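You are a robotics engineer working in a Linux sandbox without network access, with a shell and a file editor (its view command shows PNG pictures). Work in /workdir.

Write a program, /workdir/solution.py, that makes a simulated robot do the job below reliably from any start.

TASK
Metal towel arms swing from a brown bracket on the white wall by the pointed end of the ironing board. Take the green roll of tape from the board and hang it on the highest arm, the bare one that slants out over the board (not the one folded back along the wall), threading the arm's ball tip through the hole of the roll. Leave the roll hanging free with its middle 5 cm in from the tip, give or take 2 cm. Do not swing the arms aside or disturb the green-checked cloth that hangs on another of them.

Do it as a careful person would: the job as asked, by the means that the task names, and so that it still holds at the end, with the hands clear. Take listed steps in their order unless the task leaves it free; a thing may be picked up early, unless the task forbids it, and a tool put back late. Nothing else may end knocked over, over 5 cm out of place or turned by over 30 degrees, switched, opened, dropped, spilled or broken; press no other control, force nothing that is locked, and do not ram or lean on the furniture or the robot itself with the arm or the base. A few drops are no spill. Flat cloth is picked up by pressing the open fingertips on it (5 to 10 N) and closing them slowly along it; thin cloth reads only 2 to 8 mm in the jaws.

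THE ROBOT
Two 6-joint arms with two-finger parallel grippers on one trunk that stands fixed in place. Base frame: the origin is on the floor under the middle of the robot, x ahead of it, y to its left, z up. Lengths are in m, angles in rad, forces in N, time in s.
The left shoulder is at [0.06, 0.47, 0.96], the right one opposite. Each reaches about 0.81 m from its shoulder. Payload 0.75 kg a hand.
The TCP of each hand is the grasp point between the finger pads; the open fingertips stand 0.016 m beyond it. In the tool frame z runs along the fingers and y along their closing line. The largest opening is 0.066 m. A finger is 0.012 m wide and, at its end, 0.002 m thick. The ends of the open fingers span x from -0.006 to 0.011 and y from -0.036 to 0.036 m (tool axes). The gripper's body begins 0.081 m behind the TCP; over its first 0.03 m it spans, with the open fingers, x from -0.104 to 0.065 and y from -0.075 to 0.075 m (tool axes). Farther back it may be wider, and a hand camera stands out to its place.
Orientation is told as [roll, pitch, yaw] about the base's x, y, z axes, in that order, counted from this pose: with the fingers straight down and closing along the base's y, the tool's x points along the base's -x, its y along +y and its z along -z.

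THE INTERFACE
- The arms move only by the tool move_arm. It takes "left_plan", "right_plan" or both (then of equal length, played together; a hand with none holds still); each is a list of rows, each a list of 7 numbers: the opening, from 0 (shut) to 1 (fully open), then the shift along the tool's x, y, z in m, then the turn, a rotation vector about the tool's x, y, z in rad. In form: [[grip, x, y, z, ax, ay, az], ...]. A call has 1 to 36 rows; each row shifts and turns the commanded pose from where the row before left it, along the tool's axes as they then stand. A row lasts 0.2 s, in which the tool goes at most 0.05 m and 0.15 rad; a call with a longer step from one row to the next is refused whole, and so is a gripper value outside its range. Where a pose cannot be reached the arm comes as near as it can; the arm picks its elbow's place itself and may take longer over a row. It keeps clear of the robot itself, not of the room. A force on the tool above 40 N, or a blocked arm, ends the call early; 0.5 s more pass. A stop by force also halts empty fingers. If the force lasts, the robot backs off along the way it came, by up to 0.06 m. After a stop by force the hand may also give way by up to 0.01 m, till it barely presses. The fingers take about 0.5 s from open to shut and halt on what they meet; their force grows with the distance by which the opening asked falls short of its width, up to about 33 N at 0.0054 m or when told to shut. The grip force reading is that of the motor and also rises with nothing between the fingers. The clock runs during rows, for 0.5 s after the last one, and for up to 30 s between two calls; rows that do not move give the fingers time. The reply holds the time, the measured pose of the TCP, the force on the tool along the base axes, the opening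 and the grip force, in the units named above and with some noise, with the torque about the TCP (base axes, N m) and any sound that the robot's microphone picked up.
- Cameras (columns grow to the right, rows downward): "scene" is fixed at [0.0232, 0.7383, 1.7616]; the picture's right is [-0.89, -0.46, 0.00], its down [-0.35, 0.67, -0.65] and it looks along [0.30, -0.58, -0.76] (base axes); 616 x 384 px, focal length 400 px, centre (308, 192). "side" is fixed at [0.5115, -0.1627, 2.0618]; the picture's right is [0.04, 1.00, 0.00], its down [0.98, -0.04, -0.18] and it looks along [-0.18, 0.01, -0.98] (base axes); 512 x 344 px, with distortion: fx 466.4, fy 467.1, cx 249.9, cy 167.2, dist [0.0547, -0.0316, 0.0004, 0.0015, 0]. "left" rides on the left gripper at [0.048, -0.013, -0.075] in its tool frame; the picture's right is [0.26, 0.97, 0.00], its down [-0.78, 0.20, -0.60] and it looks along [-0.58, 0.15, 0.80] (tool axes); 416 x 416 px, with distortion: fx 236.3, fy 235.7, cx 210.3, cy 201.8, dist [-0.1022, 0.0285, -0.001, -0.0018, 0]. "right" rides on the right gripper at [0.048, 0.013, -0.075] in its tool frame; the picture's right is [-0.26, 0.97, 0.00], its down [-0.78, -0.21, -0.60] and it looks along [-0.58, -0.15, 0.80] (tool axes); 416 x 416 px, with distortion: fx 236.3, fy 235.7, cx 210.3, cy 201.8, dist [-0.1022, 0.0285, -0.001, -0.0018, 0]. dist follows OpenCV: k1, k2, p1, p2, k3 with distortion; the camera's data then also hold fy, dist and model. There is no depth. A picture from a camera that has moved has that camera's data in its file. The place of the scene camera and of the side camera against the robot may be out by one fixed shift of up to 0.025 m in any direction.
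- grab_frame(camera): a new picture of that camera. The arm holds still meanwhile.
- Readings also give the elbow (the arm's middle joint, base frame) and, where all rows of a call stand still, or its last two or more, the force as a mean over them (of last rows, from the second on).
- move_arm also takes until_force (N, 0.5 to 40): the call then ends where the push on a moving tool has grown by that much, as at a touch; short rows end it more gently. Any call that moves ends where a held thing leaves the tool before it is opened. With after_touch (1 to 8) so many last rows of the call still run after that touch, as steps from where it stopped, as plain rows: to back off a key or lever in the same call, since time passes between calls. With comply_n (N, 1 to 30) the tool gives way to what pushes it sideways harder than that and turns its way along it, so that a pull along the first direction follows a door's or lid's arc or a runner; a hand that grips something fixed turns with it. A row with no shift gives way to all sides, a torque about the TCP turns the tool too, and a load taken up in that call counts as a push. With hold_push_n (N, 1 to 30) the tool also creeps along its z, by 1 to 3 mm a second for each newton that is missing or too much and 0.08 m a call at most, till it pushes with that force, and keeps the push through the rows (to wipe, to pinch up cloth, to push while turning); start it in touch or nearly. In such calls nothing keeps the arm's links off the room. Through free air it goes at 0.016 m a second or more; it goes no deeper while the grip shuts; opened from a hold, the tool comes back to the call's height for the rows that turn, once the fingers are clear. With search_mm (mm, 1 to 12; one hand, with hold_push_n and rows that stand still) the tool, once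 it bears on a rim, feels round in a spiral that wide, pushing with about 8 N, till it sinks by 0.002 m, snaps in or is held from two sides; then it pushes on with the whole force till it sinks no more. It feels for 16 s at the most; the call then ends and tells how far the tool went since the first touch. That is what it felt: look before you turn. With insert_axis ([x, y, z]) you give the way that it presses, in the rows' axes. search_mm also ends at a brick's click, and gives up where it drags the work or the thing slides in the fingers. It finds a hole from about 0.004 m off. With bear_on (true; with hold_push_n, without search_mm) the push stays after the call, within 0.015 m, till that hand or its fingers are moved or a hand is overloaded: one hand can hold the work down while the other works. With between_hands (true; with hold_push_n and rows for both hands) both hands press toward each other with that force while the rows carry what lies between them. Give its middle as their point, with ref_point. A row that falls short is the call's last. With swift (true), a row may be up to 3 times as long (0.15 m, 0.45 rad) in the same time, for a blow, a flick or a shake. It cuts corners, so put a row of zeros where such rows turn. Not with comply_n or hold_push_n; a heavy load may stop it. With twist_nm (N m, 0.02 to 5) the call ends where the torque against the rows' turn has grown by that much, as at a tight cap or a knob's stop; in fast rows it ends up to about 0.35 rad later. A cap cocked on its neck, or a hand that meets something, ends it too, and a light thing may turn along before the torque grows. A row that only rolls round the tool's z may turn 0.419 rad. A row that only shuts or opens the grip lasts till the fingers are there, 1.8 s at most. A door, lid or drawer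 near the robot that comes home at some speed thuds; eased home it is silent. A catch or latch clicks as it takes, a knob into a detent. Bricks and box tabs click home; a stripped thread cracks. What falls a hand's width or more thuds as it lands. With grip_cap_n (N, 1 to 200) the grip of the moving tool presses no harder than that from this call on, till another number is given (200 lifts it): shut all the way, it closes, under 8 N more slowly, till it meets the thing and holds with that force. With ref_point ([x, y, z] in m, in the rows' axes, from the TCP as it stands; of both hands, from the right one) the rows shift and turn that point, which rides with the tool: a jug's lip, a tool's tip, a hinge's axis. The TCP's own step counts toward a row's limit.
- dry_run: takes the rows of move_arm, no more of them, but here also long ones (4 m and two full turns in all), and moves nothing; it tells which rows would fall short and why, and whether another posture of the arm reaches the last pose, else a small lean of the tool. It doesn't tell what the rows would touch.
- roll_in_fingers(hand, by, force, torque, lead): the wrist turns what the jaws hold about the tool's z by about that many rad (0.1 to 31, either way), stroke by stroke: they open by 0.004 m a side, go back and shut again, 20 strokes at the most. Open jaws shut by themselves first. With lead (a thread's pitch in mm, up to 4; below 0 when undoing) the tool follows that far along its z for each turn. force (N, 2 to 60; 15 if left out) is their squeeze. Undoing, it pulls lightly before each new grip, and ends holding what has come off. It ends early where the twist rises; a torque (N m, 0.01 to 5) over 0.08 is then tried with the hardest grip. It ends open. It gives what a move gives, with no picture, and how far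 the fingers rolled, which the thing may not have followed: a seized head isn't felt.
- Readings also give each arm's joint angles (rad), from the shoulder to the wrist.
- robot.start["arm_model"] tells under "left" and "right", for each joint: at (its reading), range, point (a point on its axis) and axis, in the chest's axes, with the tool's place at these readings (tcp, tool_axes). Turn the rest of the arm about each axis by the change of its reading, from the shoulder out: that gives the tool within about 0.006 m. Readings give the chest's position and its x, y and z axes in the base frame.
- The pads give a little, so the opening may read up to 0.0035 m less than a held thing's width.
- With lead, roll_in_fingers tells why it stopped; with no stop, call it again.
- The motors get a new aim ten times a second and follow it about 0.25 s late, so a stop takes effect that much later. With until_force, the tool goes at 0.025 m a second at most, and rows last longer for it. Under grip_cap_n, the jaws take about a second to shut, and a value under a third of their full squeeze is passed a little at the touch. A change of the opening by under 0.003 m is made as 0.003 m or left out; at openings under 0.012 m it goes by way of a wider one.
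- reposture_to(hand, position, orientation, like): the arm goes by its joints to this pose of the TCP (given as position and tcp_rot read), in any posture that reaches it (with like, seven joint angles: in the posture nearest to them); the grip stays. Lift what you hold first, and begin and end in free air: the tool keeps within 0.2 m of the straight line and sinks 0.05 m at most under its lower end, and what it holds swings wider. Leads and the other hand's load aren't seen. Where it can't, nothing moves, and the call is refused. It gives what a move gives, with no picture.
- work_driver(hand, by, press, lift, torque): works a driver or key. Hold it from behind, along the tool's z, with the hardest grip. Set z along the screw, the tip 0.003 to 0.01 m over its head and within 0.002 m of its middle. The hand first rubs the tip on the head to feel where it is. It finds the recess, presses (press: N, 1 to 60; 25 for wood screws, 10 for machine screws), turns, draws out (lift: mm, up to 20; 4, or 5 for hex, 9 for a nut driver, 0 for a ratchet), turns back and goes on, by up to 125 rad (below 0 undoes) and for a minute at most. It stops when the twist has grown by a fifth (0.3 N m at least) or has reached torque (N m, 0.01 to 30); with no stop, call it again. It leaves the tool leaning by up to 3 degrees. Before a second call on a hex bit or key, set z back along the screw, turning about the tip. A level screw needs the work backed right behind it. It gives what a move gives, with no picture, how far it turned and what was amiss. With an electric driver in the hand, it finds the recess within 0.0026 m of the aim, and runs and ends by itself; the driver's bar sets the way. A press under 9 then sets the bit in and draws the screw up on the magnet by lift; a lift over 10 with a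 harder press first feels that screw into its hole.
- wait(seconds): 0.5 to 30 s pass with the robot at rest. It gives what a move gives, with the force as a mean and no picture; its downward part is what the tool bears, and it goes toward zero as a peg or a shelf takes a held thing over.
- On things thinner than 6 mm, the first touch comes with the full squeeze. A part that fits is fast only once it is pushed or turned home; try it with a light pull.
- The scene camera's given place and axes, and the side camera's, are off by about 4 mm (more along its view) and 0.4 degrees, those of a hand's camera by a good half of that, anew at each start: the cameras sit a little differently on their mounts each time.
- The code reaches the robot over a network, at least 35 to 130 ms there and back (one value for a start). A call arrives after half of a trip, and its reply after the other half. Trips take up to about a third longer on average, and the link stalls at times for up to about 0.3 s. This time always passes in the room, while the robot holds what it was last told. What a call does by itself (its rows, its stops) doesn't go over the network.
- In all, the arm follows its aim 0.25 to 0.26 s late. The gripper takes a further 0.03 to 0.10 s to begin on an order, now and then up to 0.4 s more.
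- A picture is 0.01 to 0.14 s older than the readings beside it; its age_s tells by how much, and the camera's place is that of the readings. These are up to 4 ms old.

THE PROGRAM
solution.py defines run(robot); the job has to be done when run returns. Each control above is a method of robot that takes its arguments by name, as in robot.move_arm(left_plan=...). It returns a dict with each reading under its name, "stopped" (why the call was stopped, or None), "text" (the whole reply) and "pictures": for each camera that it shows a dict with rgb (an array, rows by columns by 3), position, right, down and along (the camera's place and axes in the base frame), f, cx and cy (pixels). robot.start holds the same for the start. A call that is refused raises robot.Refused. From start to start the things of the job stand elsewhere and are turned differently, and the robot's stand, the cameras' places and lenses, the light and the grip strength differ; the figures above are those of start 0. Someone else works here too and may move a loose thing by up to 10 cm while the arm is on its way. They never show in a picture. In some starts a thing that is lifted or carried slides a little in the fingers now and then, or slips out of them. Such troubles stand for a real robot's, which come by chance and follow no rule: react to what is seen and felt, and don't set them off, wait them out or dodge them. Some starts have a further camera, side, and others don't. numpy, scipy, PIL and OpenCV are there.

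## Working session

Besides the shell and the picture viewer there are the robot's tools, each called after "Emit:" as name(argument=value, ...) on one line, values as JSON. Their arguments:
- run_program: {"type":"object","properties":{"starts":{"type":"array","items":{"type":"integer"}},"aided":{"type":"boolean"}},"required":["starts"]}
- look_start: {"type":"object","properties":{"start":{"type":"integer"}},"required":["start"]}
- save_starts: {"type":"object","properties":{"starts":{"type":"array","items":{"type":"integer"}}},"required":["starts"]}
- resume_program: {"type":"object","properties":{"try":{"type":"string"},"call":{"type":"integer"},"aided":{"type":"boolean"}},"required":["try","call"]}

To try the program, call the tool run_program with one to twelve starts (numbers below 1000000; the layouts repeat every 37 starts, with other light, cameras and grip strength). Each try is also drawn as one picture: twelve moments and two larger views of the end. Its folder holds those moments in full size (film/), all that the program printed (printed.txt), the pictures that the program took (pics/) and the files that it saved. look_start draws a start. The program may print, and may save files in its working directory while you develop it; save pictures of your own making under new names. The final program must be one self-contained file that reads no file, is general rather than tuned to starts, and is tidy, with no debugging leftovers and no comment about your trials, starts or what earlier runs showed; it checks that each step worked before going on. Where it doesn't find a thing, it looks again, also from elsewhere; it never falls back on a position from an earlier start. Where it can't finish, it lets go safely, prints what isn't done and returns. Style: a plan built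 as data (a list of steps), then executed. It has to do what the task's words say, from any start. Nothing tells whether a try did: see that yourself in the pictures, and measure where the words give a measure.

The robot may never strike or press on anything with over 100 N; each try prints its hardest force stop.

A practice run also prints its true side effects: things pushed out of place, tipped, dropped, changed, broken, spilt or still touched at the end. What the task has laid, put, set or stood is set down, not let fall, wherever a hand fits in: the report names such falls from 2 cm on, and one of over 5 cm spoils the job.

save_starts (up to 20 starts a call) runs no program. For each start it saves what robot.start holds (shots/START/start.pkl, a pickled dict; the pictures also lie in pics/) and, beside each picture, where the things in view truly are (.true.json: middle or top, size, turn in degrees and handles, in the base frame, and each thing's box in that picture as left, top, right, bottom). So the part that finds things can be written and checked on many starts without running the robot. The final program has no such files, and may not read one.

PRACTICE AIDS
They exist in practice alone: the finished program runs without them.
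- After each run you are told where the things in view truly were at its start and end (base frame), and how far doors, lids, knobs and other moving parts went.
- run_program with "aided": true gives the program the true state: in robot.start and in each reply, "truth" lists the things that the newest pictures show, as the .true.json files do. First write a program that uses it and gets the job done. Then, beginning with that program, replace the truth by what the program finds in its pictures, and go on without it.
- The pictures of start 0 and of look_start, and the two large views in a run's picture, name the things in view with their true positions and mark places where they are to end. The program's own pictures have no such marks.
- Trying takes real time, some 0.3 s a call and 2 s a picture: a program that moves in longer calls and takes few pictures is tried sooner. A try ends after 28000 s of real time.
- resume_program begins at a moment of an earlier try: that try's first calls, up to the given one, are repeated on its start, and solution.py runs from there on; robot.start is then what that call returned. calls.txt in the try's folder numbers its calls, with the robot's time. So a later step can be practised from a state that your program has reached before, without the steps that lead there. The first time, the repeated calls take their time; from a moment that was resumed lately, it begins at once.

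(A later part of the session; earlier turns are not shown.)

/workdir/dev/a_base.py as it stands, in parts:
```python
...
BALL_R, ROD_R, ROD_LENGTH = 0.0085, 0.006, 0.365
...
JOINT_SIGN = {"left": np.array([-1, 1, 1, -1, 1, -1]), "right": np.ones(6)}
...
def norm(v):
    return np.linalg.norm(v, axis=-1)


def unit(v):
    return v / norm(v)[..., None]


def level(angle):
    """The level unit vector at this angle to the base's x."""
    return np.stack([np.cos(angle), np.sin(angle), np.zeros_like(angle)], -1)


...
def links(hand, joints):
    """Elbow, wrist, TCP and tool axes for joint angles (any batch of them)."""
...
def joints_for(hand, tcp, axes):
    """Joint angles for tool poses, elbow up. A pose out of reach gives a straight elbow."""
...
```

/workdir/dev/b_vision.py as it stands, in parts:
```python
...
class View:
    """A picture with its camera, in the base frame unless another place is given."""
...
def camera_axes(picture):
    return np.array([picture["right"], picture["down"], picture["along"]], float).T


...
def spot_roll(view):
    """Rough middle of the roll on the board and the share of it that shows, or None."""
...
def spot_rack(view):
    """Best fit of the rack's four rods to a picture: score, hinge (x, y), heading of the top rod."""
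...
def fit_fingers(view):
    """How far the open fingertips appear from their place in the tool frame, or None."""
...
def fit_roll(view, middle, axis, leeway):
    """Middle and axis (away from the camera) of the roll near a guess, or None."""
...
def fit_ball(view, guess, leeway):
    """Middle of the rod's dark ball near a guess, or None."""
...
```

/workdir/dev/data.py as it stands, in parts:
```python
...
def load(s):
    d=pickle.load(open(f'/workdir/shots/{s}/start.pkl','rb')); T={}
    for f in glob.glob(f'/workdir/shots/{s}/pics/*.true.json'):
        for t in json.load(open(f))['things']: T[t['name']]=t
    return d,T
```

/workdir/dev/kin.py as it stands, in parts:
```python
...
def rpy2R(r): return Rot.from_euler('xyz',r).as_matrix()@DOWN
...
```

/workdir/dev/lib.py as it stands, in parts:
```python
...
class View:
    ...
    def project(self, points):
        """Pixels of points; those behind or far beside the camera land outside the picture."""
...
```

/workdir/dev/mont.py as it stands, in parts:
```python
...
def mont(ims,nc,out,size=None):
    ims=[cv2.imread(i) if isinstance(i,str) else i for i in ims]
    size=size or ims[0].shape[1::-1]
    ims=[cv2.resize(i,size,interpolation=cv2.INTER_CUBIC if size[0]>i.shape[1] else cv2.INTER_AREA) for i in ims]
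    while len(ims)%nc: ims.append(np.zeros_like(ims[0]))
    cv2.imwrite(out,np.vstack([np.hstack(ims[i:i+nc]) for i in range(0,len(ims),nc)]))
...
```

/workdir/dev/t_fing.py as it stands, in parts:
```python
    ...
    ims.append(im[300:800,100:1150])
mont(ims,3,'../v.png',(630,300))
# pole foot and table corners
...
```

```bash
cd /workdir; cat dev/b_vision.py
```

```text
# ---------------------------------------------------------------- pictures

class View:
    """A picture with its camera, in the base frame unless another place is given."""

    def __init__(self, picture, position=None, axes=None):
        self.rgb = np.asarray(picture["rgb"], np.float32)
        self.position = np.array(picture["position"], float) if position is None else position
        self.axes = camera_axes(picture) if axes is None else axes
        self.focal = np.array([picture["f"], picture.get("fy", picture["f"])], float)
        self.centre = np.array([picture["cx"], picture["cy"]], float)
        self.dist = np.array(picture.get("dist", np.zeros(5)), float)
        red, green, blue = cv2.split(cv2.GaussianBlur(self.rgb, (0, 0), 0.7))
        self.bright = np.log((red + green + blue) / 3 + 20)
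        self.green = (green - np.maximum(red, blue)) / (green + 15)
        self.blue = (blue - red) / (blue + 15)

    def project(self, points):
        """Pixels of points; those behind or far beside the camera land outside the picture."""
        local = (points - self.position) @ self.axes
        depth = np.maximum(local[..., 2], 1e-6)
        x, y = np.clip(local[..., 0] / depth, -2, 2), np.clip(local[..., 1] / depth, -2, 2)
        k1, k2, p1, p2, k3 = self.dist
        r = x * x + y * y
        gain = 1 + np.minimum(r, 2) * (k1 + np.minimum(r, 2) * (k2 + np.minimum(r, 2) * k3))
        bent = np.stack([x * gain + 2 * p1 * x * y + p2 * (r + 2 * x * x),
                         y * gain + 2 * p2 * x * y + p1 * (r + 2 * y * y)], -1)
        return self.centre + self.focal * bent

    def rays(self, pixels):
        flat = ((np.asarray(pixels, float) - self.centre) / self.focal).reshape(-1, 1, 2)
        flat = cv2.undistortPoints(flat, np.eye(3), self.dist).reshape(-1, 2)
        return unit(np.c_[flat, np.ones(len(flat))] @ self.axes.T)

    def on_plane(self, pixels, height):
        rays = self.rays(pixels)
        return self.position + rays * (height - self.position[2]) / np.minimum(rays[:, 2:], -0.05)

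    def shows(self, pixels):
        return ((pixels > 1) & (pixels < np.array(self.rgb.shape[1::-1]) - 2)).all(-1)


def camera_axes(picture):
    return np.array([picture["right"], picture["down"], picture["along"]], float).T


def sample(image, pixels):
    """Values of an image at a table (rows, columns, 2) of pixels."""
    return cv2.remap(image, pixels.astype(np.float32), None, cv2.INTER_LINEAR,
                     borderMode=cv2.BORDER_REPLICATE)


def blobs(mask, least):
    """The pixels of each patch of a mask that has at least so many."""
    count, labels, stats, _ = cv2.connectedComponentsWithStats(mask.astype(np.uint8))
    return [np.argwhere(labels == k)[:, ::-1] for k in range(1, count) if stats[k, 4] >= least]


def patch_on_board(view, pixels, height):
    """Middle, diameter and area of a patch of pixels, laid on a level plane."""
    points = view.on_plane(pixels, height)
    middle, radius = cv2.minEnclosingCircle(np.float32(points[:, :2] * 1000))
    corner = view.on_plane(pixels.mean(0) + [(0, 0), (1, 0), (0, 1)], height)
    pixel_area = norm(np.cross(corner[1] - corner[0], corner[2] - corner[0]))
    return np.r_[np.array(middle) / 1000, height], radius / 500, len(pixels) * pixel_area


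def spot_roll(view):
    """Rough middle of the roll on the board and the share of it that shows, or None."""
    best = None
    for pixels in blobs(view.green > 0.16, 25):
        middle, diameter, area = patch_on_board(view, pixels, BOARD_Z + 0.7 * ROLL_WIDTH)
        share = area / (np.pi * (ROLL_R ** 2 - CORE_R ** 2))
        near = min(norm(middle - SHOULDER[hand]) for hand in HANDS) < 0.85 and middle[0] > 0
        pure = np.median(view.green[pixels[:, 1], pixels[:, 0]]) > 0.22
        if near and pure and 0.045 < diameter < 0.1 and 0.3 < share < 2.5 and (not best or share > best[1]):
            best = np.r_[middle[:2], BOARD_Z + ROLL_WIDTH / 2], share
    return best


def board_mask(view):
    """Pixels of the board's pale blue cover."""
    return cv2.medianBlur(np.uint8((view.blue > 0.02) & (view.blue < 0.42) & (view.bright > 4.3)), 5)


def spot_clutter(view):
    """Places of small deep blue things that stand on the board."""
    board = board_mask(view)
    if board.sum() < 500:
        return []
    deep = view.blue > np.median(view.blue[board > 0]) + 0.2
    places = []
    for pixels in blobs(cv2.morphologyEx(np.uint8(deep), cv2.MORPH_CLOSE, np.ones((3, 3))), 12):
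        middle, diameter, area = patch_on_board(view, pixels, BOARD_Z + 0.55 * CLUTTER_HEIGHT)
        around = view.project(middle + (diameter / 2 + 0.01) * circle(Z, 24))
        if 0.02 < diameter < 0.1 and area > 2.2e-4 and sample(board, around[None]).mean() > 0.3:
            places.append(middle[:2])
    return places


def plan_view(view, image, height, grid):
    """An image laid out on a level plane over a grid of x, y, and where it is seen at all."""
    pixels = view.project(np.dstack([grid, np.full(grid.shape[:2], height)]))
    return sample(image, pixels), view.shows(pixels)


def make_grid(x_range, y_range, cell):
    return np.dstack(np.meshgrid(np.arange(*x_range, cell), np.arange(*y_range, cell), indexing="ij"))


def rod_evidence(view, height, grid, ways):
    """How much each cell of a plane looks like a grey rod, for each of its ways, and like a dark ball."""
    rgb, seen = plan_view(view, view.rgb, height, grid)
    red, green, blue = cv2.split(np.log(rgb + 20))
    light, tint = (red + green + blue) / 3, red - blue
    grey = seen * np.exp(-(cv2.GaussianBlur(tint, (0, 0), 0.7) - 0.08) ** 2 / 0.18)
    row, column = np.mgrid[-5:6, -5:6].astype(np.float32)

    def response(kernel):
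        kernel = 2 * kernel / np.abs(kernel).sum()
        return cv2.magnitude(cv2.filter2D(light, -1, kernel), cv2.filter2D(tint, -1, kernel))

    rods = np.zeros((ways,) + light.shape, np.float32)
    for way in range(ways):
        cos, sin = np.cos(np.pi * way / ways), np.sin(np.pi * way / ways)
        along, across = row * cos + column * sin, column * cos - row * sin
        for width in (0.85, 1.65):
            bell = np.exp(-along ** 2 / 16 - across ** 2 / (2 * width ** 2))
            ridge = bell * (1 - (across / width) ** 2)
            ridge -= bell * ridge.sum() / bell.sum()
            rods[way] = np.maximum(rods[way], response(ridge) - 0.7 * response(bell * across))
    rods = np.clip(rods / 0.2, 0, 1) * np.float32(grey)
    rods = np.clip(rods - 0.7 * np.roll(rods, ways // 2, 0), 0, 1)
    soft = cv2.GaussianBlur(light, (0, 0), 1.2)
    ring = np.sort([np.roll(soft, step, (0, 1)) for step in np.int32(np.round(4.5 * circle(Z, 8)[:, :2]))], 0)
    balls = np.clip((ring[1] - soft) / 0.3, 0, 1) * seen * (soft < 4.7)
    return rods, cv2.dilate(np.float32(balls), np.ones((3, 3)))


def spot_rack(view):
    """Best fit of the rack's four rods to a picture: score, hinge (x, y), heading of the top rod."""
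    cell, ways, rim = 0.004, 18, 100
    grid = make_grid((-0.2, 1.4), (-1.1, 0.8), cell)
    evidence = [rod_evidence(view, height, grid, ways) for height, _ in RODS]

    def out_from_hinges(table, angle, distance):
        i, j = rim + np.int32(np.round(level(angle)[:2] * distance / cell))
        return table[i:i + table.shape[0] - 2 * rim, j:j + table.shape[1] - 2 * rim]

    best = (-np.inf, None, None)
    for heading in np.radians(np.arange(0, 360, 1.0)):
        score = 0
        for (_, offset), (rods, balls), weight in zip(RODS, evidence, (1.0, 0.7, 0.35, 0.35)):
            angle = heading + offset
            rod = rods[round(angle / np.pi * ways) % ways]
            shaft = sum(out_from_hinges(rod, angle, d) for d in np.linspace(0.04, ROD_LENGTH - 0.02, 12))
            score = score + weight * (shaft / 12 + 0.3 * out_from_hinges(balls, angle, ROD_LENGTH)
                                      - 0.2 * out_from_hinges(rod, angle, ROD_LENGTH + 0.03))
        i, j = np.unravel_index(score.argmax(), score.shape)
        if score[i, j] > best[0]:
            best = (float(score[i, j]), grid[rim + i, rim + j], heading)
    return best


def fit_outline(view, image, outline, start, spread, reaches, least):
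    """Move a model until its outline lies where the image rises by at least so much a pixel.

    outline(values) gives points, their tangents and the way the image rises there; spread is
    how far each value may be from its start. Returns the values and which points found an edge.
    """
    values = start
    for reach in reaches:
        points, tangents, rising = outline(values)
        pixels = view.project(points)
        normals = unit(view.project(points + 1e-4 * tangents) - pixels)[:, ::-1] * (1, -1)
        normals *= np.sign((normals * (view.project(points + 1e-4 * rising) - pixels)).sum(1))[:, None]
        steps = np.arange(-reach, reach + 0.1, 0.2)
        profiles = sample(image, pixels[:, None] + normals[:, None] * steps[:, None])
        slopes = gaussian_filter1d(profiles, 3, axis=1, order=1, mode="nearest") / 0.2
        edges = pixels + normals * steps[slopes.argmax(1), None]
        found = (slopes.max(1) > least) & view.shows(edges)

        def misses(values):
            return ((view.project(outline(values)[0]) - edges) * normals).sum(1) * found

        values = least_squares(lambda v: np.r_[misses(v), 0.4 * (v - start) / spread], values,
                               loss="cauchy", f_scale=max(0.4, reach / 6), x_scale=spread).x
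    return values, found & (np.abs(misses(values)) < 1.0)


def fit_fingers(view):
    """How far the open fingertips appear from their place in the tool frame, or None."""
    shares = np.linspace(0.15, 0.85, 8)[:, None]
    edges = np.array([np.array(edge) * (1, side, 1) for side in (-1, 1) for edge in FINGER_EDGES])
    points = np.vstack([start + shares * (end - start) for start, end, _ in edges])
    tangents = np.repeat(unit(edges[:, 1] - edges[:, 0]), len(shares), 0)
    rising = np.repeat(edges[:, 2], len(shares), 0)
    shift, found = fit_outline(view, view.bright, lambda shift: (points + shift, tangents, rising),
                               np.zeros(3), np.full(3, 0.004), (14, 8, 4, 2), 0.08)
    return shift if found.mean() > 0.75 else None


def fit_roll(view, middle, axis, leeway):
    """Middle and axis (away from the camera) of the roll near a guess, or None."""
    spokes = circle(axis, 48)
    shifts = np.stack(np.meshgrid(*[np.linspace(-leeway, leeway, 13)] * 3), -1).reshape(-1, 1, 3)
    faces = middle - axis * ROLL_WIDTH / 2 + shifts

    def greenness(radius):
        return np.clip(sample(view.green, view.project(faces + radius * spokes)), 0, 0.3).mean(1)

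    match = (greenness(CORE_R + 0.0025) + greenness(ROLL_R - 0.0025)
             - greenness(CORE_R - 0.002) - greenness(ROLL_R + 0.004))
    face = faces[match.argmax(), 0]
    skyline = spokes[spokes @ (face - view.position) > -ROLL_R]
    rims = np.vstack([CORE_R * spokes, ROLL_R * skyline])
    rising = np.vstack([spokes, -skyline])

    def outline(values):
        tilt = rotation(values[3:]).T
        return values[:3] + rims @ tilt, np.cross(axis, unit(rims)) @ tilt, rising @ tilt

    values, found = fit_outline(view, np.minimum(view.green, 0.45), outline, np.r_[face, 0, 0, 0],
                                np.r_[[0.01] * 3, [0.1] * 3], (7, 4, 2, 2), 0.03)
    if found.mean() < 0.5:
        return None
    axis = rotation(values[3:]) @ axis
    return values[:3] + axis * ROLL_WIDTH / 2, axis


def fit_ball(view, guess, leeway):
    """Middle of the rod's dark ball near a guess, or None."""
    distance = norm(guess - view.position)
    ray = (guess - view.position) / distance
    spokes = circle(ray, 32)
    steps = np.arange(-leeway, leeway + 1e-6, 0.002)
    across = (steps[:, None, None] * spokes[0] + steps[None, :, None] * spokes[8]).reshape(-1, 3)
    best = (0.0, None)
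    for scale in 1 + np.linspace(-1, 1, 7) * min(leeway / distance, 0.2):
        middles = view.position + scale * (distance * ray + across)
        inner, outer = (sample(view.bright, view.project(middles[:, None] + share * BALL_R * spokes))
                        for share in (0.72, 1.28))
        rise = np.clip(outer - inner, -0.3, 0.5)
        score = rise.mean(1) + np.percentile(rise, 25, axis=1) - 0.7 * inner.std(1)
        if score.max() > best[0]:
            best = (score.max(), middles[score.argmax()])
    if best[1] is None:
        return None

    def outline(middle):
        sight = middle - view.position
        out = unit(spokes - np.outer(spokes @ unit(sight), unit(sight)))
        rim = BALL_R / np.sqrt(max(1 - BALL_R ** 2 / (sight @ sight), 0.1))
        return middle + rim * out, np.cross(unit(sight), out), out

    size = view.focal[0] * BALL_R / distance
    middle, found = fit_outline(view, view.bright, outline, best[1], np.full(3, 0.02),
                                (1.5 + 0.2 * size, 1.5 + 0.1 * size, 1.5 + 0.05 * size), 0.05)
    return middle if found.mean() > 0.55 else None
```

```bash
cd /workdir; cat dev/probe_head.py dev/p1.py dev/p2.py dev/t_vis.py dev/data.py dev/mont.py dev/t_rack.py dev/rack.py dev/kin.py; ls runs/003_start1 runs/003_start1/pics | head -50
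```

```text
import pickle
LOG=[]
class Rig:
    def __init__(s,robot):
        s.r=robot; s.last=robot.start; s.grip={'left':1.,'right':1.}; LOG.append(('start',{},robot.start))
    def call(s,name,**k):
        o=getattr(s.r,name)(**k); LOG.append((name,k,o))
        if 'left_position' in o: s.last=o
        return o
    def pose(s,h): return np.array(s.last[h+'_position']),rpy2R(s.last[h+'_tcp_rot'])
    def rows(s,h,poses):
        out=[]
        for (p0,R0),(p1,R1) in zip(poses,poses[1:]):
            out.append([s.grip[h],*map(float,R0.T@(p1-p0)),*map(float,Rot.from_matrix(R0.T@R1).as_rotvec())])
        return out
    def go(s,h,p,R,step=0.03,tag='',**k):
        p0,R0=s.pose(h); rv=Rot.from_matrix(R0.T@R).as_rotvec()
        n=int(max(np.linalg.norm(p-p0)/step,np.linalg.norm(rv)/0.1))+1
        rows=s.rows(h,[(p0+(p-p0)*t,R0@Rot.from_rotvec(rv*t).as_matrix()) for t in np.linspace(0,1,n+1)])
        for i in range(0,n,36): o=s.call('move_arm',**{h+'_plan':rows[i:i+36]},**k)
        p1,R1=s.pose(h)
        print(tag,h,'t',o['t'],'err mm',np.round((p1-p)*1000,1),'deg',np.degrees(Rot.from_matrix(R1@R.T).as_rotvec()).round(1),'q',o[h+'_joint angles'],'F',o[h+'_wrist_force'],'w',o[h+'_gripper_width'],o['stopped'],list(o.get('pictures',{})))
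        return o
    def save(s): pickle.dump(LOG,open('log.pkl','wb'))
def truth(o,name):
    t=o['truth']
    if isinstance(t,dict): t=t.get('things',t)
    return [x for x in t if x['name']==name][0]
def run(robot):
    g=Rig(robot)
    try:
        print(type(robot.start['truth']))
        c=np.array(truth(robot.start,'insulating tape')['centre']); a=truth(robot.start,'top towel arm')
        tip=np.array(a['handles'][0]); d=np.array(a['pivot'])-tip; d/=np.linalg.norm(d)
        h='left'
        az=np.arctan2(*(c-sh(h))[1::-1]); R=rz(az)@DOWN
        o=g.call('move_arm',left_plan=[[1,0,0,0,0,0,0]]); print(o['text'])
        for dz in (0.15,0.15,0.15,0.08,0.08,0.04,0.04):
            g.go(h,c+[0,0,dz],R,tag='dz%g'%dz); g.call('grab_frame',camera=h)
        for i in range(4):
            p,R1=g.pose(h); g.go(h,p+R[:,1]*0.002,R1,tag='small')
        for i in range(4):
            p,R1=g.pose(h); g.go(h,p-R[:,1]*0.002,R1,tag='small')
        o=g.call('grab_frame',camera=h); print(o['text'])
        o=g.call('dry_run',left_plan=[[1,0,0,-0.1,0,0,0],[1,-0.5,0,0,0,0,0]]); print(o)
        o=g.call('grab_frame',camera='scene');o=g.call('grab_frame',camera='side')
        g.go(h,c+[0,0,0.2],R,tag='up')
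        Rt=np.column_stack([[0,0,-1],np.cross(d,[0,0,-1]),d])
        g.go(h,tip-d*0.2,Rt,tag='pre');g.call('grab_frame',camera=h)
        for s in (0.2,0.12,0.12,0.06,0.06):
            g.go(h,tip-d*s,Rt,tag='pre');g.call('grab_frame',camera=h)
        o=g.call('grab_frame',camera='scene');o=g.call('grab_frame',camera='side')
    finally:
        g.save()
def run(robot):
    g=Rig(robot); h='left'; rng=np.random.default_rng(0); data=[]
    try:
        q=np.array([0.1,0.2,0,1.1,0.0,1.4,0.0]); p,R=fk(h,q)
        o=g.call('reposture_to',hand=h,position=list(map(float,p)),orientation=list(map(float,R2rpy(R))),like=list(map(float,q)))
        print(o['t'],o['left_joint angles'])
        def move(q1,n):
            nonlocal q
            o=g.call('move_arm',left_plan=g.rows(h,[fk(h,q+(q1-q)*t) for t in np.linspace(0,1,n+1)])); q=q1
            data.append((q.copy(),np.array(o['left_joint angles']),o['left_position'],o['left_tcp_rot'],o['t']))
        m=np.array([1,1,0,1,1,1,1.])
        for base in (np.array([0.1,0.2,0,1.1,0.0,1.4,0.0]),np.array([0.2,0.8,0,0.8,0.8,-0.6+1.2,0.5])):
            move(base,14)
            for sg in (1,-1):
                for i in range(7): move(q+sg*0.008*m,1)
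            for i in range(4): move(q+(-1)**i*0.05*m,3)
            o=g.call('wait',seconds=2); data.append((q.copy(),np.array(o['left_joint angles']),o['left_position'],o['left_tcp_rot'],o['t']))
        pickle.dump(data,open('data.pkl','wb'))
    finally:
        g.save()
from lib import *; from data import load
import sys,time
from multiprocessing import Pool
cv2.setNumThreads(1)
def f(s):
    d,T=load(s); line='%2d'%s; bat=T.get('block battery')
    for cam in ('scene','side','left'):
        v=View(d['pictures'][cam]); r=spot_roll(v); c=spot_clutter(v)
        line+=' | '+('%4.0f %4.0f s%.1f'%(*((r[0]-T['insulating tape']['centre'])[:2]*1000),r[1]) if r else ' '*14)
        line+=' %-22s'%(' '.join('(%.0f %.0f)'%tuple((p-(bat['centre'][:2] if bat else 0))*1000) for p in c))
    return line
with Pool(2) as p:
    for l in p.imap(f,range(40)): print(l)
import pickle,json,glob,numpy as np
def load(s):
    d=pickle.load(open(f'/workdir/shots/{s}/start.pkl','rb')); T={}
    for f in glob.glob(f'/workdir/shots/{s}/pics/*.true.json'):
        for t in json.load(open(f))['things']: T[t['name']]=t
    return d,T
import sys,cv2,numpy as np
def mont(ims,nc,out,size=None):
    ims=[cv2.imread(i) if isinstance(i,str) else i for i in ims]
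    size=size or ims[0].shape[1::-1]
    ims=[cv2.resize(i,size,interpolation=cv2.INTER_CUBIC if size[0]>i.shape[1] else cv2.INTER_AREA) for i in ims]
    while len(ims)%nc: ims.append(np.zeros_like(ims[0]))
    cv2.imwrite(out,np.vstack([np.hstack(ims[i:i+nc]) for i in range(0,len(ims),nc)]))
if __name__=='__main__':
    mont(sys.argv[4:],int(sys.argv[1]),sys.argv[3],tuple(map(int,sys.argv[2].split('x'))))
from rack import *; from data import load
import sys,time
from multiprocessing import Pool
cv2.setNumThreads(1)
def f(s):
    d,T=load(s); a=T.get('top towel arm'); line='%2d'%s
    for cam in ('scene','side'):
        t=time.time(); P=peaks(d['pictures'][cam],2); sc,x,y,h=P[0]
        tip=np.array([x,y])+LEN*np.array([np.cos(h),np.sin(h)])
        if a:
            v=np.array(a['handles'][0][:2])-a['pivot'][:2]; e=tip-(a['pivot'][:2]+v/np.linalg.norm(v)*LEN)
            line+=' | %.2f/%.2f err %4.0f %4.0f mm %5.1f deg'%(sc,P[1][0],*e*1000,np.degrees(h-np.arctan2(v[1],v[0])))
        else: line+=' | %.2f/%.2f piv %.3f %.3f %.0f'%(sc,P[1][0],x,y,np.degrees(h))
    return line+' %.1fs'%(time.time()-t)
with Pool(2) as p:
    for l in p.imap(f,range(40)): print(l)
import numpy as np,cv2
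from cam import *
ARMS=[(1.07,0.0,1.0),(0.98,np.radians(-40),0.7),(1.04,np.radians(75),0.35),(1.01,np.radians(68),0.35)]
LEN=0.365
CELL=0.003
GX=np.arange(-0.25,1.4,CELL); GY=np.arange(-1.2,0.9,CELL)
def plan_view(c,z):
    P=np.stack(np.broadcast_arrays(GX[:,None],GY[None,:],z),-1)
    X=(P-c['position'])@np.array([c['right'],c['down'],c['along']]).T
    uv=proj(c,P).astype(np.float32); h,w=c['rgb'].shape[:2]
    ok=(X[...,2]>0.05)&(np.hypot(X[...,0],X[...,1])<1.5*X[...,2])&(uv[...,0]>1)&(uv[...,0]<w-2)&(uv[...,1]>1)&(uv[...,1]<h-2)
    return cv2.remap(c['rgb'],uv[...,0],uv[...,1],cv2.INTER_LINEAR,borderMode=cv2.BORDER_REPLICATE),ok
def kern(b,s,sa=4.0):
    y,x=np.mgrid[-10:11,-10:11]; t=y*np.cos(b)+x*np.sin(b); n=-y*np.sin(b)+x*np.cos(b)
    g=np.exp(-t*t/(2*sa*sa)-n*n/(2*s*s)); k2=g*(1-n*n/s/s); k2-=g*k2.sum()/g.sum(); k1=g*n
    return (2*k2/np.abs(k2).sum()).astype(np.float32),(2*k1/np.abs(k1).sum()).astype(np.float32)
NB=18
def rod_maps(c,z):
    im,ok=plan_view(c,z); F=np.log(im.astype(np.float32)+20)
    L=F.mean(2); C=F[...,0]-F[...,2]
    grey=np.exp(-(cv2.GaussianBlur(C,(0,0),0.8)-0.08)**2/(2*0.3**2))
    out=[]
    for b in np.arange(NB)*np.pi/NB:
        r=0
        for s in (1.1,2.2):
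            k2,k1=kern(b,s); f=lambda I,k:cv2.filter2D(I,-1,k)
            r=np.maximum(r,np.hypot(f(L,k2),f(C,k2))-0.7*np.hypot(f(L,k1),f(C,k1)))
        out.append(np.clip(r/0.2,0,1)*ok*grey)
    out=np.array(out); out=np.clip(out-np.roll(out,NB//2,0)*0.7,0,1)
    inner=cv2.GaussianBlur(L,(0,0),1.6); 
    ring=np.sort([np.roll(inner,(round(6*np.cos(a)),round(6*np.sin(a))),(0,1)) for a in np.arange(8)*np.pi/4],0)[1]
    ball=np.clip((ring-inner)/0.3,0,1)*ok*(inner<np.log(110))
    return out,ball.astype(np.float32),ok
M=int(0.41/CELL)
def scores(c):
    maps=[rod_maps(c,z) for z,_,_ in ARMS]
    k=np.ones((2,2),np.uint8)
    heads=np.radians(np.arange(0,360,1.0)); best=None
    def at(I,d,r):
        i,j=np.round(d*r/CELL).astype(int); return I[M+i:I.shape[0]-M+i:2,M+j:I.shape[1]-M+j:2]
    maps=[(np.array([cv2.dilate(m,k) for m in R]),cv2.dilate(B,np.ones((4,4),np.uint8))) for R,B,ok in maps]
    S=[]
    for a in heads:
        s=0
        for (z,da,w),(R,B) in zip(ARMS,maps):
            d=np.array([np.cos(a+da),np.sin(a+da)]); I=R[round((a+da)/np.pi*NB)%NB]
            s=s+w*(sum(at(I,d,r) for r in np.linspace(0.04,LEN-0.02,12))/12+0.3*at(B,d,LEN)-0.2*at(I,d,LEN+0.03))
        S.append(s)
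    return np.array(S),heads
def peaks(c,n=3):
    S,heads=scores(c); out=[]
    for _ in range(n):
        k,i,j=np.unravel_index(S.argmax(),S.shape); out.append((float(S[k,i,j]),GX[M+2*i],GY[M+2*j],heads[k]))
        ks=np.arange(k-10,k+11)%len(heads); S[ks,max(i-8,0):i+9,max(j-8,0):j+9]=0
    return out
import numpy as np
from scipy.spatial.transform import Rotation as Rot
DOWN=np.diag([-1.,1.,-1.])
def rx(a): return Rot.from_rotvec([a,0,0]).as_matrix()
def ry(a): return Rot.from_rotvec([0,a,0]).as_matrix()
def rz(a): return Rot.from_rotvec([0,0,a]).as_matrix()
def rpy2R(r): return Rot.from_euler('xyz',r).as_matrix()@DOWN
def R2rpy(R): return Rot.from_matrix(R@DOWN).as_euler('xyz')
L1,L2,L3,OFF=0.3059,0.3,0.2,0.197
def sh(h): return np.array([0.06,0.47 if h=='left' else -0.47,0.96])
def fk(h,q):
    s=-1 if h=='left' else 1
    A=rz(s*q[0]); e=sh(h)+A@ry(q[1]+OFF)@[0,0,L1]
    F=A@ry(q[1]+q[3]); w=e+F[:,2]*L2
    R=F@rz(s*q[4])@ry(q[5])@rz(s*q[6])
    return w+R[:,2]*L3,R
def ik(h,p,R,flip=False):
    s=-1 if h=='left' else 1
    w=p-R[:,2]*L3-sh(h); d=np.linalg.norm(w)
    if d>L1+L2: return None
    a=np.arctan2(w[1],w[0]); t=np.arctan2(np.hypot(w[0],w[1]),w[2])
    u=t-np.arccos((L1*L1+d*d-L2*L2)/(2*L1*d)); f=t+np.arccos((L2*L2+d*d-L1*L1)/(2*L2*d))
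    M=(rz(a)@ry(f)).T@R
    g=-1 if flip else 1
    return np.array([s*a,u-OFF,0,f-u+OFF,s*np.arctan2(g*M[1,2],g*M[0,2]),g*np.arccos(np.clip(M[2,2],-1,1)),s*np.arctan2(g*M[2,1],-g*M[2,0])])
runs/003_start1:
calls.txt
film
film.png
log.pkl
pics
printed.txt
solution.py

runs/003_start1/pics:
000_left.json
000_left.png
000_right.json
000_right.png
000_scene.json
000_scene.png
000_side.json
000_side.png
003_left.json
003_left.png
005_left.json
005_left.png
007_left.json
007_left.png
010_left.json
010_left.png
012_left.json
012_left.png
014_left.json
014_left.png
016_left.json
016_left.png
026_left.json
026_left.png
028_scene.json
028_scene.png
029_side.json
029_side.png
033_left.json
033_left.png
035_left.json
035_left.png
037_left.json
037_left.png
039_left.json
039_left.png
041_left.json
041_left.png
043_left.json
043_left.png
```

View /workdir/start0/pics/000_scene.png

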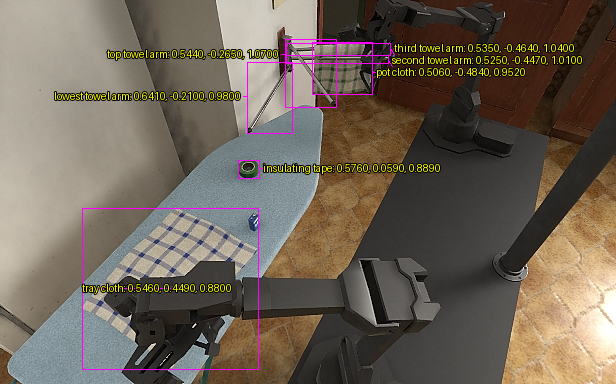

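```bash
cd /workdir/dev; cat a_base.py b_vision.py > lib.py
cat > t_fit.py <<'E'
from lib import *
import pickle,time,kin
LOG=pickle.load(open('../runs/003_start1/log.pkl','rb'))
st=LOG[0][2]; print(st.keys()); T={t['name']:t for t in st['truth']}
print({k:v for k,v in st['pictures']['left'].items() if k!='rgb'})
last=st
q=np.array(st['left_joint angles'])[[0,1,3,4,5,6]]*JOINT_SIGN['left']
print(links('left',q)[2],st['left_position'],joints_for('left',np.array(st['left_position']),kin.rpy2R(st['left_tcp_rot'])),q)
q=np.array(st['right_joint angles'])[[0,1,3,4,5,6]]*JOINT_SIGN['right']
print(links('right',q)[2],st['right_position'],joints_for('right',np.array(st['right_position']),kin.rpy2R(st['right_tcp_rot'])),q)
c=np.array(T['insulating tape']['centre']); a=T['top towel arm']; d=unit(np.array(a['handles'][0])-a['pivot']); ball=np.array(a['pivot'])+d*0.365
n=0
for name,k,o in LOG:
    if 'left_position' in o: last=o
    if name=='grab_frame' and k['camera']=='left':
        pic=o['pictures']['left']; p=np.array(last['left_position']); R=kin.rpy2R(last['left_tcp_rot'])
        t=time.time()
        v=View(pic,R.T@(pic['position']-p),R.T@camera_axes(pic))
        sh=fit_fingers(v); t1=time.time()-t
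        print(np.round(v.position*1000,1),'fingers',None if sh is None else np.round(sh*1000,1),'%.2fs'%t1,end=' ')
        v=View(pic); t=time.time()
        if n<8:
            g=spot_roll(v); r=fit_roll(v,g[0],-Z,0.012)
            print('roll',np.round((g[0]-c)*1000,1), r and (np.round((r[0]-c)*1000,1),np.round(r[1],3)),'%.2fs'%(time.time()-t))
        else:
            b=fit_ball(v,ball,0.04); print('ball',None if b is None else np.round((b-ball)*1000,1),'%.2fs'%(time.time()-t))
        n+=1
print(o.keys(),o['text'])
print(LOG[1][2].keys(), LOG[1][2]['text'])
E
python3 t_fit.py
cat > t_rack2.py <<'E'
from lib import *; from data import load
import sys,time
from multiprocessing import Pool
cv2.setNumThreads(1)
def f(s):
    d,T=load(s); a=T.get('top towel arm'); line='%2d'%s
    for cam in ('scene','side','left','right'):
        t=time.time(); sc,piv,h=spot_rack(View(d['pictures'][cam]))
        tip=piv+ROD_LENGTH*level(h)[:2]
        if a:
            v=np.array(a['handles'][0][:2])-a['pivot'][:2]; e=tip-(a['pivot'][:2]+v/np.linalg.norm(v)*ROD_LENGTH)
            line+=' | %.2f err %4.0f %4.0f mm %6.1f deg'%(sc,*e*1000,np.degrees(h-np.arctan2(v[1],v[0])))
        else: line+=' | %.2f piv %.3f %.3f %.0f        '%(sc,*piv,np.degrees(h))
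    return line+' %.1fs'%(time.time()-t)
with Pool(2) as p:
    for l in p.imap(f,range(40)): print(l)
E
time python3 t_rack2.py
```

```text
dict_keys(['stopped', 'text', 't', 'left_position', 'left_tcp_rot', 'left_wrist_force', 'left_moment', 'left_gripper_width', 'left_grip_force', 'left_joint angles', 'left_elbow', 'right_position', 'right_tcp_rot', 'right_wrist_force', 'right_moment', 'right_gripper_width', 'right_grip_force', 'right_joint angles', 'right_elbow', 'chest position', 'chest axes', 'truth', 'pictures', 'arm_model'])
{'position': array([0.236 , 0.2002, 1.2172]), 'right': array([-0.2534,  0.9673,  0.0099]), 'down': array([0.7807, 0.1985, 0.5926]), 'along': array([ 0.5712,  0.1579, -0.8054]), 'f': 236.3, 'cx': 210.3, 'cy': 201.8, 'fy': 235.7, 'dist': array([-0.1022,  0.0285, -0.001 , -0.0018,  0.    ]), 'model': 'radial', 'age_s': 0.037}
[0.28359136 0.21334947 1.14201326] [0.2836, 0.2136, 1.1419] [-8.53231045e-01 -2.21194297e-02  1.32071345e+00 -6.98465970e-04
  1.85287527e+00 -8.53397652e-01] [-0.853 -0.021  1.319 -0.002  1.854 -0.852]
[ 0.28429778 -0.06145556  1.14089583] [0.2839, -0.0616, 1.1405] [ 1.06949804e+00  5.96611471e-01  3.87954642e-01 -5.36222577e-04
  2.16819798e+00  1.06717389e+00] [1.068e+00 6.000e-01 3.800e-01 2.000e-03 2.171e+00 1.068e+00]
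[ 47.4 -12.6 -74.7] fingers [ 2.1 -3.1 -2.4] 0.10s roll [-6.1 -6.2 -0.5] (array([-8.2, -5.6,  2.9]), array([-0.025, -0.014, -1.   ])) 0.09s
[ 47.8 -13.  -75.2] fingers [ 2.6 -3.3 -2.6] 0.02s roll [-6.4 -6.3 -0.5] (array([-8.5, -5.7,  3.1]), array([-0.028, -0.021, -0.999])) 0.08s
[ 47.7 -13.2 -75.1] fingers [ 2.7 -3.3 -2.5] 0.02s roll [-6.8 -6.  -0.5] (array([-8.7, -5.6,  2.8]), array([-0.025, -0.009, -1.   ])) 0.07s
[ 48.  -13.  -74.2] fingers [ 2.9 -3.3 -1.5] 0.02s roll [-3.9 -3.6 -0.5] (array([-6.5, -2.9,  2. ]), array([-0.032, -0.027, -0.999])) 0.09s
[ 48.2 -12.8 -75. ] fingers [ 2.6 -3.2 -3. ] 0.03s roll [-4.  -4.  -0.5] (array([-6.7, -3.4,  2.6]), array([-0.03 , -0.031, -0.999])) 0.09s
[ 47.6 -13.3 -74.6] fingers [ 2.4 -3.7 -2.4] 0.02s roll [-2.6 -3.5 -0.5] (array([-5.7, -2.7,  1.7]), array([-0.028, -0.035, -0.999])) 0.10s
[ 48.  -13.  -74.8] fingers [ 2.7 -3.5 -2.5] 0.02s roll [-2.3 -3.8 -0.5] (array([-5.7, -2.8,  2.3]), array([-0.035, -0.031, -0.999])) 0.12s
[ 47.6 -12.9 -75. ] fingers [ 2.5 -3.4 -2.7] 0.02s roll [-1.9 -3.8 -0.5] (array([-5.4, -2.6,  2.4]), array([-0.035, -0.031, -0.999])) 0.11s
[ 48.1 -13.1 -74.9] fingers [ 2.7 -3.7 -2.7] 0.02s ball [25.   2.2 -1. ] 0.08s
[ 47.7 -13.1 -75.2] fingers [ 2.4 -3.8 -2.9] 0.02s ball [25.1  2.7 -1.5] 0.07s
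[ 47.6 -13.1 -74.5] fingers [ 2.5 -3.5 -2.3] 0.02s ball [19.2  4.8  0.1] 0.08s
[ 47.8 -12.9 -75. ] fingers [ 2.7 -3.3 -2.7] 0.02s ball [17.7  5.  -0. ] 0.07s
[ 47.8 -13.1 -74.6] fingers [ 2.7 -3.4 -2.5] 0.03s ball [10.8  7.8  0.2] 0.10s
[ 47.9 -13.  -75. ] fingers [ 2.8 -3.5 -2.8] 0.02s ball [10.3  8.   0. ] 0.10s
dict_keys(['stopped', 'text', 'taken', 'truth', 'pictures']) taken
dict_keys(['stopped', 'text', 't', 'left_position', 'left_tcp_rot', 'left_wrist_force', 'left_mean force', 'left_moment', 'left_gripper_width', 'left_grip_force', 'left_joint angles', 'left_elbow', 'right_position', 'right_tcp_rot', 'right_wrist_force', 'right_mean force', 'right_moment', 'right_gripper_width', 'right_grip_force', 'right_joint angles', 'right_elbow', "left joints allow a turn about the tool's z of", 'chest position', 'chest axes', 'truth', 'pictures']) t: 0.8
left_position: [0.2836, 0.2136, 1.1419]
left_tcp_rot: [0.007, 0.007, 0.0]
left_wrist_force: [0.6, -1.0, 1.1]
left_mean force: [0.52, -0.91, 0.46]
left_moment: [0.1, 0.05, 0.04]
left_gripper_width: 0.0661
left_grip_force: 0.0
left_joint angles: [0.853, -0.021, 0.0, 1.319, 0.002, 1.854, 0.852]
left_elbow: [0.0951, 0.4299, 1.2609]
right_position: [0.2843, -0.0609, 1.1392]
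right_tcp_rot: [-0.012, 0.009, 0.002]
right_wrist_force: [6.9, 12.9, 10.7]
right_mean force: [5.28, 10.76, 8.82]
right_moment: [-0.41, 0.09, -0.05]
right_gripper_width: 0.0661
right_grip_force: 0.1
right_joint angles: [1.068, 0.6, 0.0, 0.387, 0.002, 2.168, 1.068]
right_elbow: [0.1652, -0.278, 1.1739]
left joints allow a turn about the tool's z of: [3.84, -2.094]
chest position: [0.0, 0.0, 0.9602]
chest axes: [[1.0, 0.0, 0.0], [0.0, 1.0, 0.0], [0.0, 0.0, 1.0]]
 0 | 1.77 err   -5   23 mm   -1.9 deg | 1.52 err   -1   14 mm    0.1 deg | 0.76 err   41  676 mm   16.1 deg | 1.13 err  883  230 mm -124.9 deg 1.9s
 1 | 2.20 err    9   18 mm    0.1 deg | 1.74 err   -3   -0 mm    2.1 deg | 1.29 err   -3  215 mm   35.1 deg | 1.66 err   -3   -4 mm   -2.9 deg 1.9s
 2 | 2.17 err   -3  -12 mm    0.1 deg | 2.16 err    1   -8 mm    0.1 deg | 1.27 err  -25  148 mm   32.1 deg | 1.44 err   17  -19 mm   -1.9 deg 2.3s
 3 | 2.40 err   11   22 mm    0.1 deg | 1.67 err    7   -2 mm    0.1 deg | 1.00 err  452  483 mm  196.1 deg | 1.49 err  -12    9 mm   -3.9 deg 1.8s
 4 | 1.97 err    7   -3 mm    1.1 deg | 1.44 err    3   -6 mm    0.1 deg | 1.13 err  325  194 mm  198.1 deg | 1.22 err  370   86 mm -129.9 deg 2.0s
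 5 | 2.20 err    7    2 mm    0.1 deg | 1.62 err    3   11 mm   -0.9 deg | 1.33 err  317  141 mm  214.1 deg | 1.33 err  -13    2 mm    4.1 deg 2.0s
 6 | 1.83 err   -5   13 mm    1.1 deg | 1.61 err  -13    1 mm    1.1 deg | 1.34 err  461  113 mm  209.1 deg | 0.98 err  116 -725 mm  169.1 deg 1.9s
 7 | 1.93 err  -10   12 mm    1.0 deg | 1.84 err  -12    1 mm   -0.0 deg | 1.14 err  385  -33 mm  244.0 deg | 0.00 err  173 -683 mm  -95.0 deg 2.0s
 8 | 1.80 err   -7   26 mm    0.1 deg | 1.84 err  -19    6 mm    0.1 deg | 1.19 err  243  157 mm  214.1 deg | 0.85 err  197 -270 mm -120.9 deg 1.8s
 9 | 2.15 err    7   21 mm    1.1 deg | 1.68 err    3    6 mm    0.1 deg | 1.24 err   51  185 mm   34.1 deg | 1.34 err  -62 -109 mm    9.1 deg 1.8s
10 | 2.17 err  -13    9 mm    1.1 deg | 1.68 err  -17    6 mm    0.1 deg | 1.27 err  350  167 mm  215.1 deg | 0.87 err  202 -713 mm  183.1 deg 1.9s
11 | 2.05 err   -7   12 mm    0.1 deg | 1.92 err  -15   -5 mm    1.1 deg | 0.72 err   15  623 mm   13.1 deg | 1.49 err    9  -15 mm    3.1 deg 1.9s
12 | 1.75 err   -1   14 mm    0.1 deg | 1.79 err   -1  -10 mm    0.1 deg | 1.22 err   26  145 mm   36.1 deg | 1.26 err  -67 -151 mm    8.1 deg 2.0s
13 | 1.82 err    3   -6 mm    0.1 deg | 1.66 err  -13   -2 mm    0.1 deg | 1.25 err   26  148 mm   38.1 deg | 1.11 err   -1    4 mm   50.1 deg 1.9s
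14 | 1.57 err   -7   16 mm    1.0 deg | 1.53 err   -3   10 mm   -1.0 deg | 0.87 err  -21  548 mm   62.0 deg | 1.30 err  212 -416 mm  233.0 deg 1.9s
15 | 1.96 piv 0.704 -0.200 140         | 1.79 piv 0.708 -0.208 140         | 1.26 piv 0.804 0.208 170         | 1.02 piv 0.488 -0.356 18         1.7s
16 | 1.94 err   -9    1 mm    1.1 deg | 1.51 err  -13   -6 mm    0.1 deg | 1.28 err   25  186 mm   32.1 deg | 1.23 err  363   83 mm -127.9 deg 1.8s
17 | 2.33 err  -11   12 mm    0.1 deg | 1.79 err   -7   -0 mm    0.1 deg | 1.26 err   -3  139 mm   34.1 deg | 1.00 err  335 -270 mm -119.9 deg 1.8s
18 | 1.96 err   -7   19 mm    1.0 deg | 1.96 err   -9   12 mm   -0.0 deg | 0.99 err   64  593 mm   63.0 deg | 1.39 err    4   -2 mm    3.0 deg 2.0s
19 | 2.07 err    7    9 mm    1.1 deg | 1.29 err   -1   10 mm    0.1 deg | 1.32 err  326  167 mm  215.1 deg | 1.45 err   -5    3 mm   -1.9 deg 1.8s
20 | 2.20 piv 0.804 -0.212 140         | 1.08 piv 0.280 -0.152 90         | 1.23 piv 0.788 0.140 176         | 0.92 piv 0.708 -0.268 202         1.8s
21 | 2.38 err   -5   13 mm    1.1 deg | 2.22 err   -1   14 mm    0.1 deg | 1.29 err  -75  166 mm   32.1 deg | 1.32 err  -33    8 mm   -2.9 deg 1.9s
22 | 2.15 err  -11    6 mm    0.1 deg | 2.02 err  -15    2 mm    0.1 deg | 1.26 err   88  152 mm   31.1 deg | 1.28 err   19   12 mm   48.1 deg 1.8s
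23 | 2.03 err    7    9 mm    1.1 deg | 2.08 err   11   11 mm   -0.9 deg | 1.31 err  224  132 mm  212.1 deg | 1.27 err -128 -150 mm    7.1 deg 1.9s
24 | 1.59 err   11   12 mm    0.1 deg | 1.93 err   -1   -8 mm    0.1 deg | 1.27 err   45  220 mm   32.1 deg | 1.11 err  -21 -112 mm    4.1 deg 1.7s
25 | 2.46 err   -5   18 mm    0.1 deg | 1.64 err   -5   14 mm    0.1 deg | 1.27 err  163  165 mm   34.1 deg | 1.22 err   85   43 mm   52.1 deg 1.7s
26 | 2.12 err   15    5 mm    1.1 deg | 1.83 err   11   -2 mm    0.1 deg | 1.27 err   87  165 mm   27.1 deg | 1.29 err  -95 -111 mm    8.1 deg 1.9s
27 | 2.19 err    1   17 mm    1.1 deg | 1.97 err   -7    6 mm    0.1 deg | 1.25 err    3  182 mm   32.1 deg | 1.32 err   10   15 mm    6.1 deg 1.8s
28 | 2.04 piv 0.724 -0.208 140         | 1.56 piv 0.720 -0.228 140         | 1.22 piv 0.772 0.180 168         | 0.84 piv 0.880 -0.208 202         1.8s
29 | 1.97 err  -17  -16 mm    0.1 deg | 1.99 err   -5    8 mm    0.1 deg | 1.30 err   18  172 mm   37.1 deg | 1.33 err   23  -16 mm    0.1 deg 1.8s
30 | 2.19 err    1    7 mm    1.1 deg | 1.52 err  -11   -4 mm    0.1 deg | 1.26 err   13  145 mm   35.1 deg | 1.46 err  -11    2 mm   -2.9 deg 1.8s
31 | 1.89 err  -11   12 mm    0.1 deg | 1.96 err  -15    5 mm   -0.9 deg | 1.31 err  -77  183 mm   39.1 deg | 1.39 err   -3    5 mm   -1.9 deg 1.8s
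32 | 2.26 err   15   11 mm    1.1 deg | 1.52 err   11   11 mm    1.1 deg | 1.28 err   44  158 mm   33.1 deg | 1.34 err  -17   14 mm   -2.9 deg 1.8s
33 | 1.76 err   -1    9 mm    1.1 deg | 1.85 err    7   -6 mm    0.1 deg | 0.55 err  118  574 mm   17.1 deg | 1.22 err  -25    8 mm   -2.9 deg 1.8s
34 | 2.34 err   -7    6 mm    0.1 deg | 2.04 err  -11    6 mm    0.1 deg | 0.64 err  121  536 mm   20.1 deg | 0.85 err  353 -206 mm -118.9 deg 1.9s
35 | 1.50 err   -9  -33 mm   -0.9 deg | 1.60 err    3   -6 mm    0.1 deg | 1.27 err   25  186 mm   32.1 deg | 0.98 err  233 -288 mm -119.9 deg 1.9s
36 | 2.17 err  -17   21 mm    1.1 deg | 1.34 err   -9    7 mm   -0.9 deg | 0.74 err  239  620 mm   22.1 deg | 1.54 err   -8   -3 mm   -3.9 deg 1.8s
37 | 1.91 err    7    9 mm    1.1 deg | 1.79 err    7    2 mm    0.1 deg | 1.28 err   65  175 mm   40.1 deg | 1.29 err  -34 -129 mm    9.1 deg 1.8s
38 | 1.98 err   -7   21 mm    1.1 deg | 1.69 err  -11    6 mm    0.1 deg | 1.26 err   -4  196 mm   38.1 deg | 1.59 err   -7    0 mm   -2.9 deg 1.8s
39 | 1.93 err   -7   -4 mm    0.1 deg | 2.03 err  -15   -5 mm    1.1 deg | 1.44 err  235  127 mm  214.1 deg | 1.25 err   18  -13 mm   -3.9 deg 1.6s
real	2m30.021s
user	4m44.343s
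sys	0m5.055s
```

```bash
cd /workdir/dev; cat > t_bat.py <<'E'
from lib import *; from data import load; from mont import mont
ims=[]
for s in (0,4,6,9,22,24,25,27,28,35,12,14):
    d,T=load(s); bat=T.get('block battery'); c=np.array(T['insulating tape']['centre'])
    for cam in ('scene','side','left'):
        v=View(d['pictures'][cam]); p=np.array(bat['centre']) if bat else c
        uv=v.project(p); r=v.focal[0]*0.08/norm(p-v.position)
        M=np.array([[80/r,0,80-uv[0]*80/r],[0,80/r,80-uv[1]*80/r]])
        im=cv2.warpAffine(d['pictures'][cam]['rgb'],M,(160,160),flags=cv2.INTER_CUBIC)[...,::-1].copy()
        cv2.putText(im,'%d %s'%(s,cam),(2,12),0,0.4,(0,255,255)); ims.append(im)
mont(ims,9,'../v.png')
E
python3 t_bat.py
```

```text
(no output)
```

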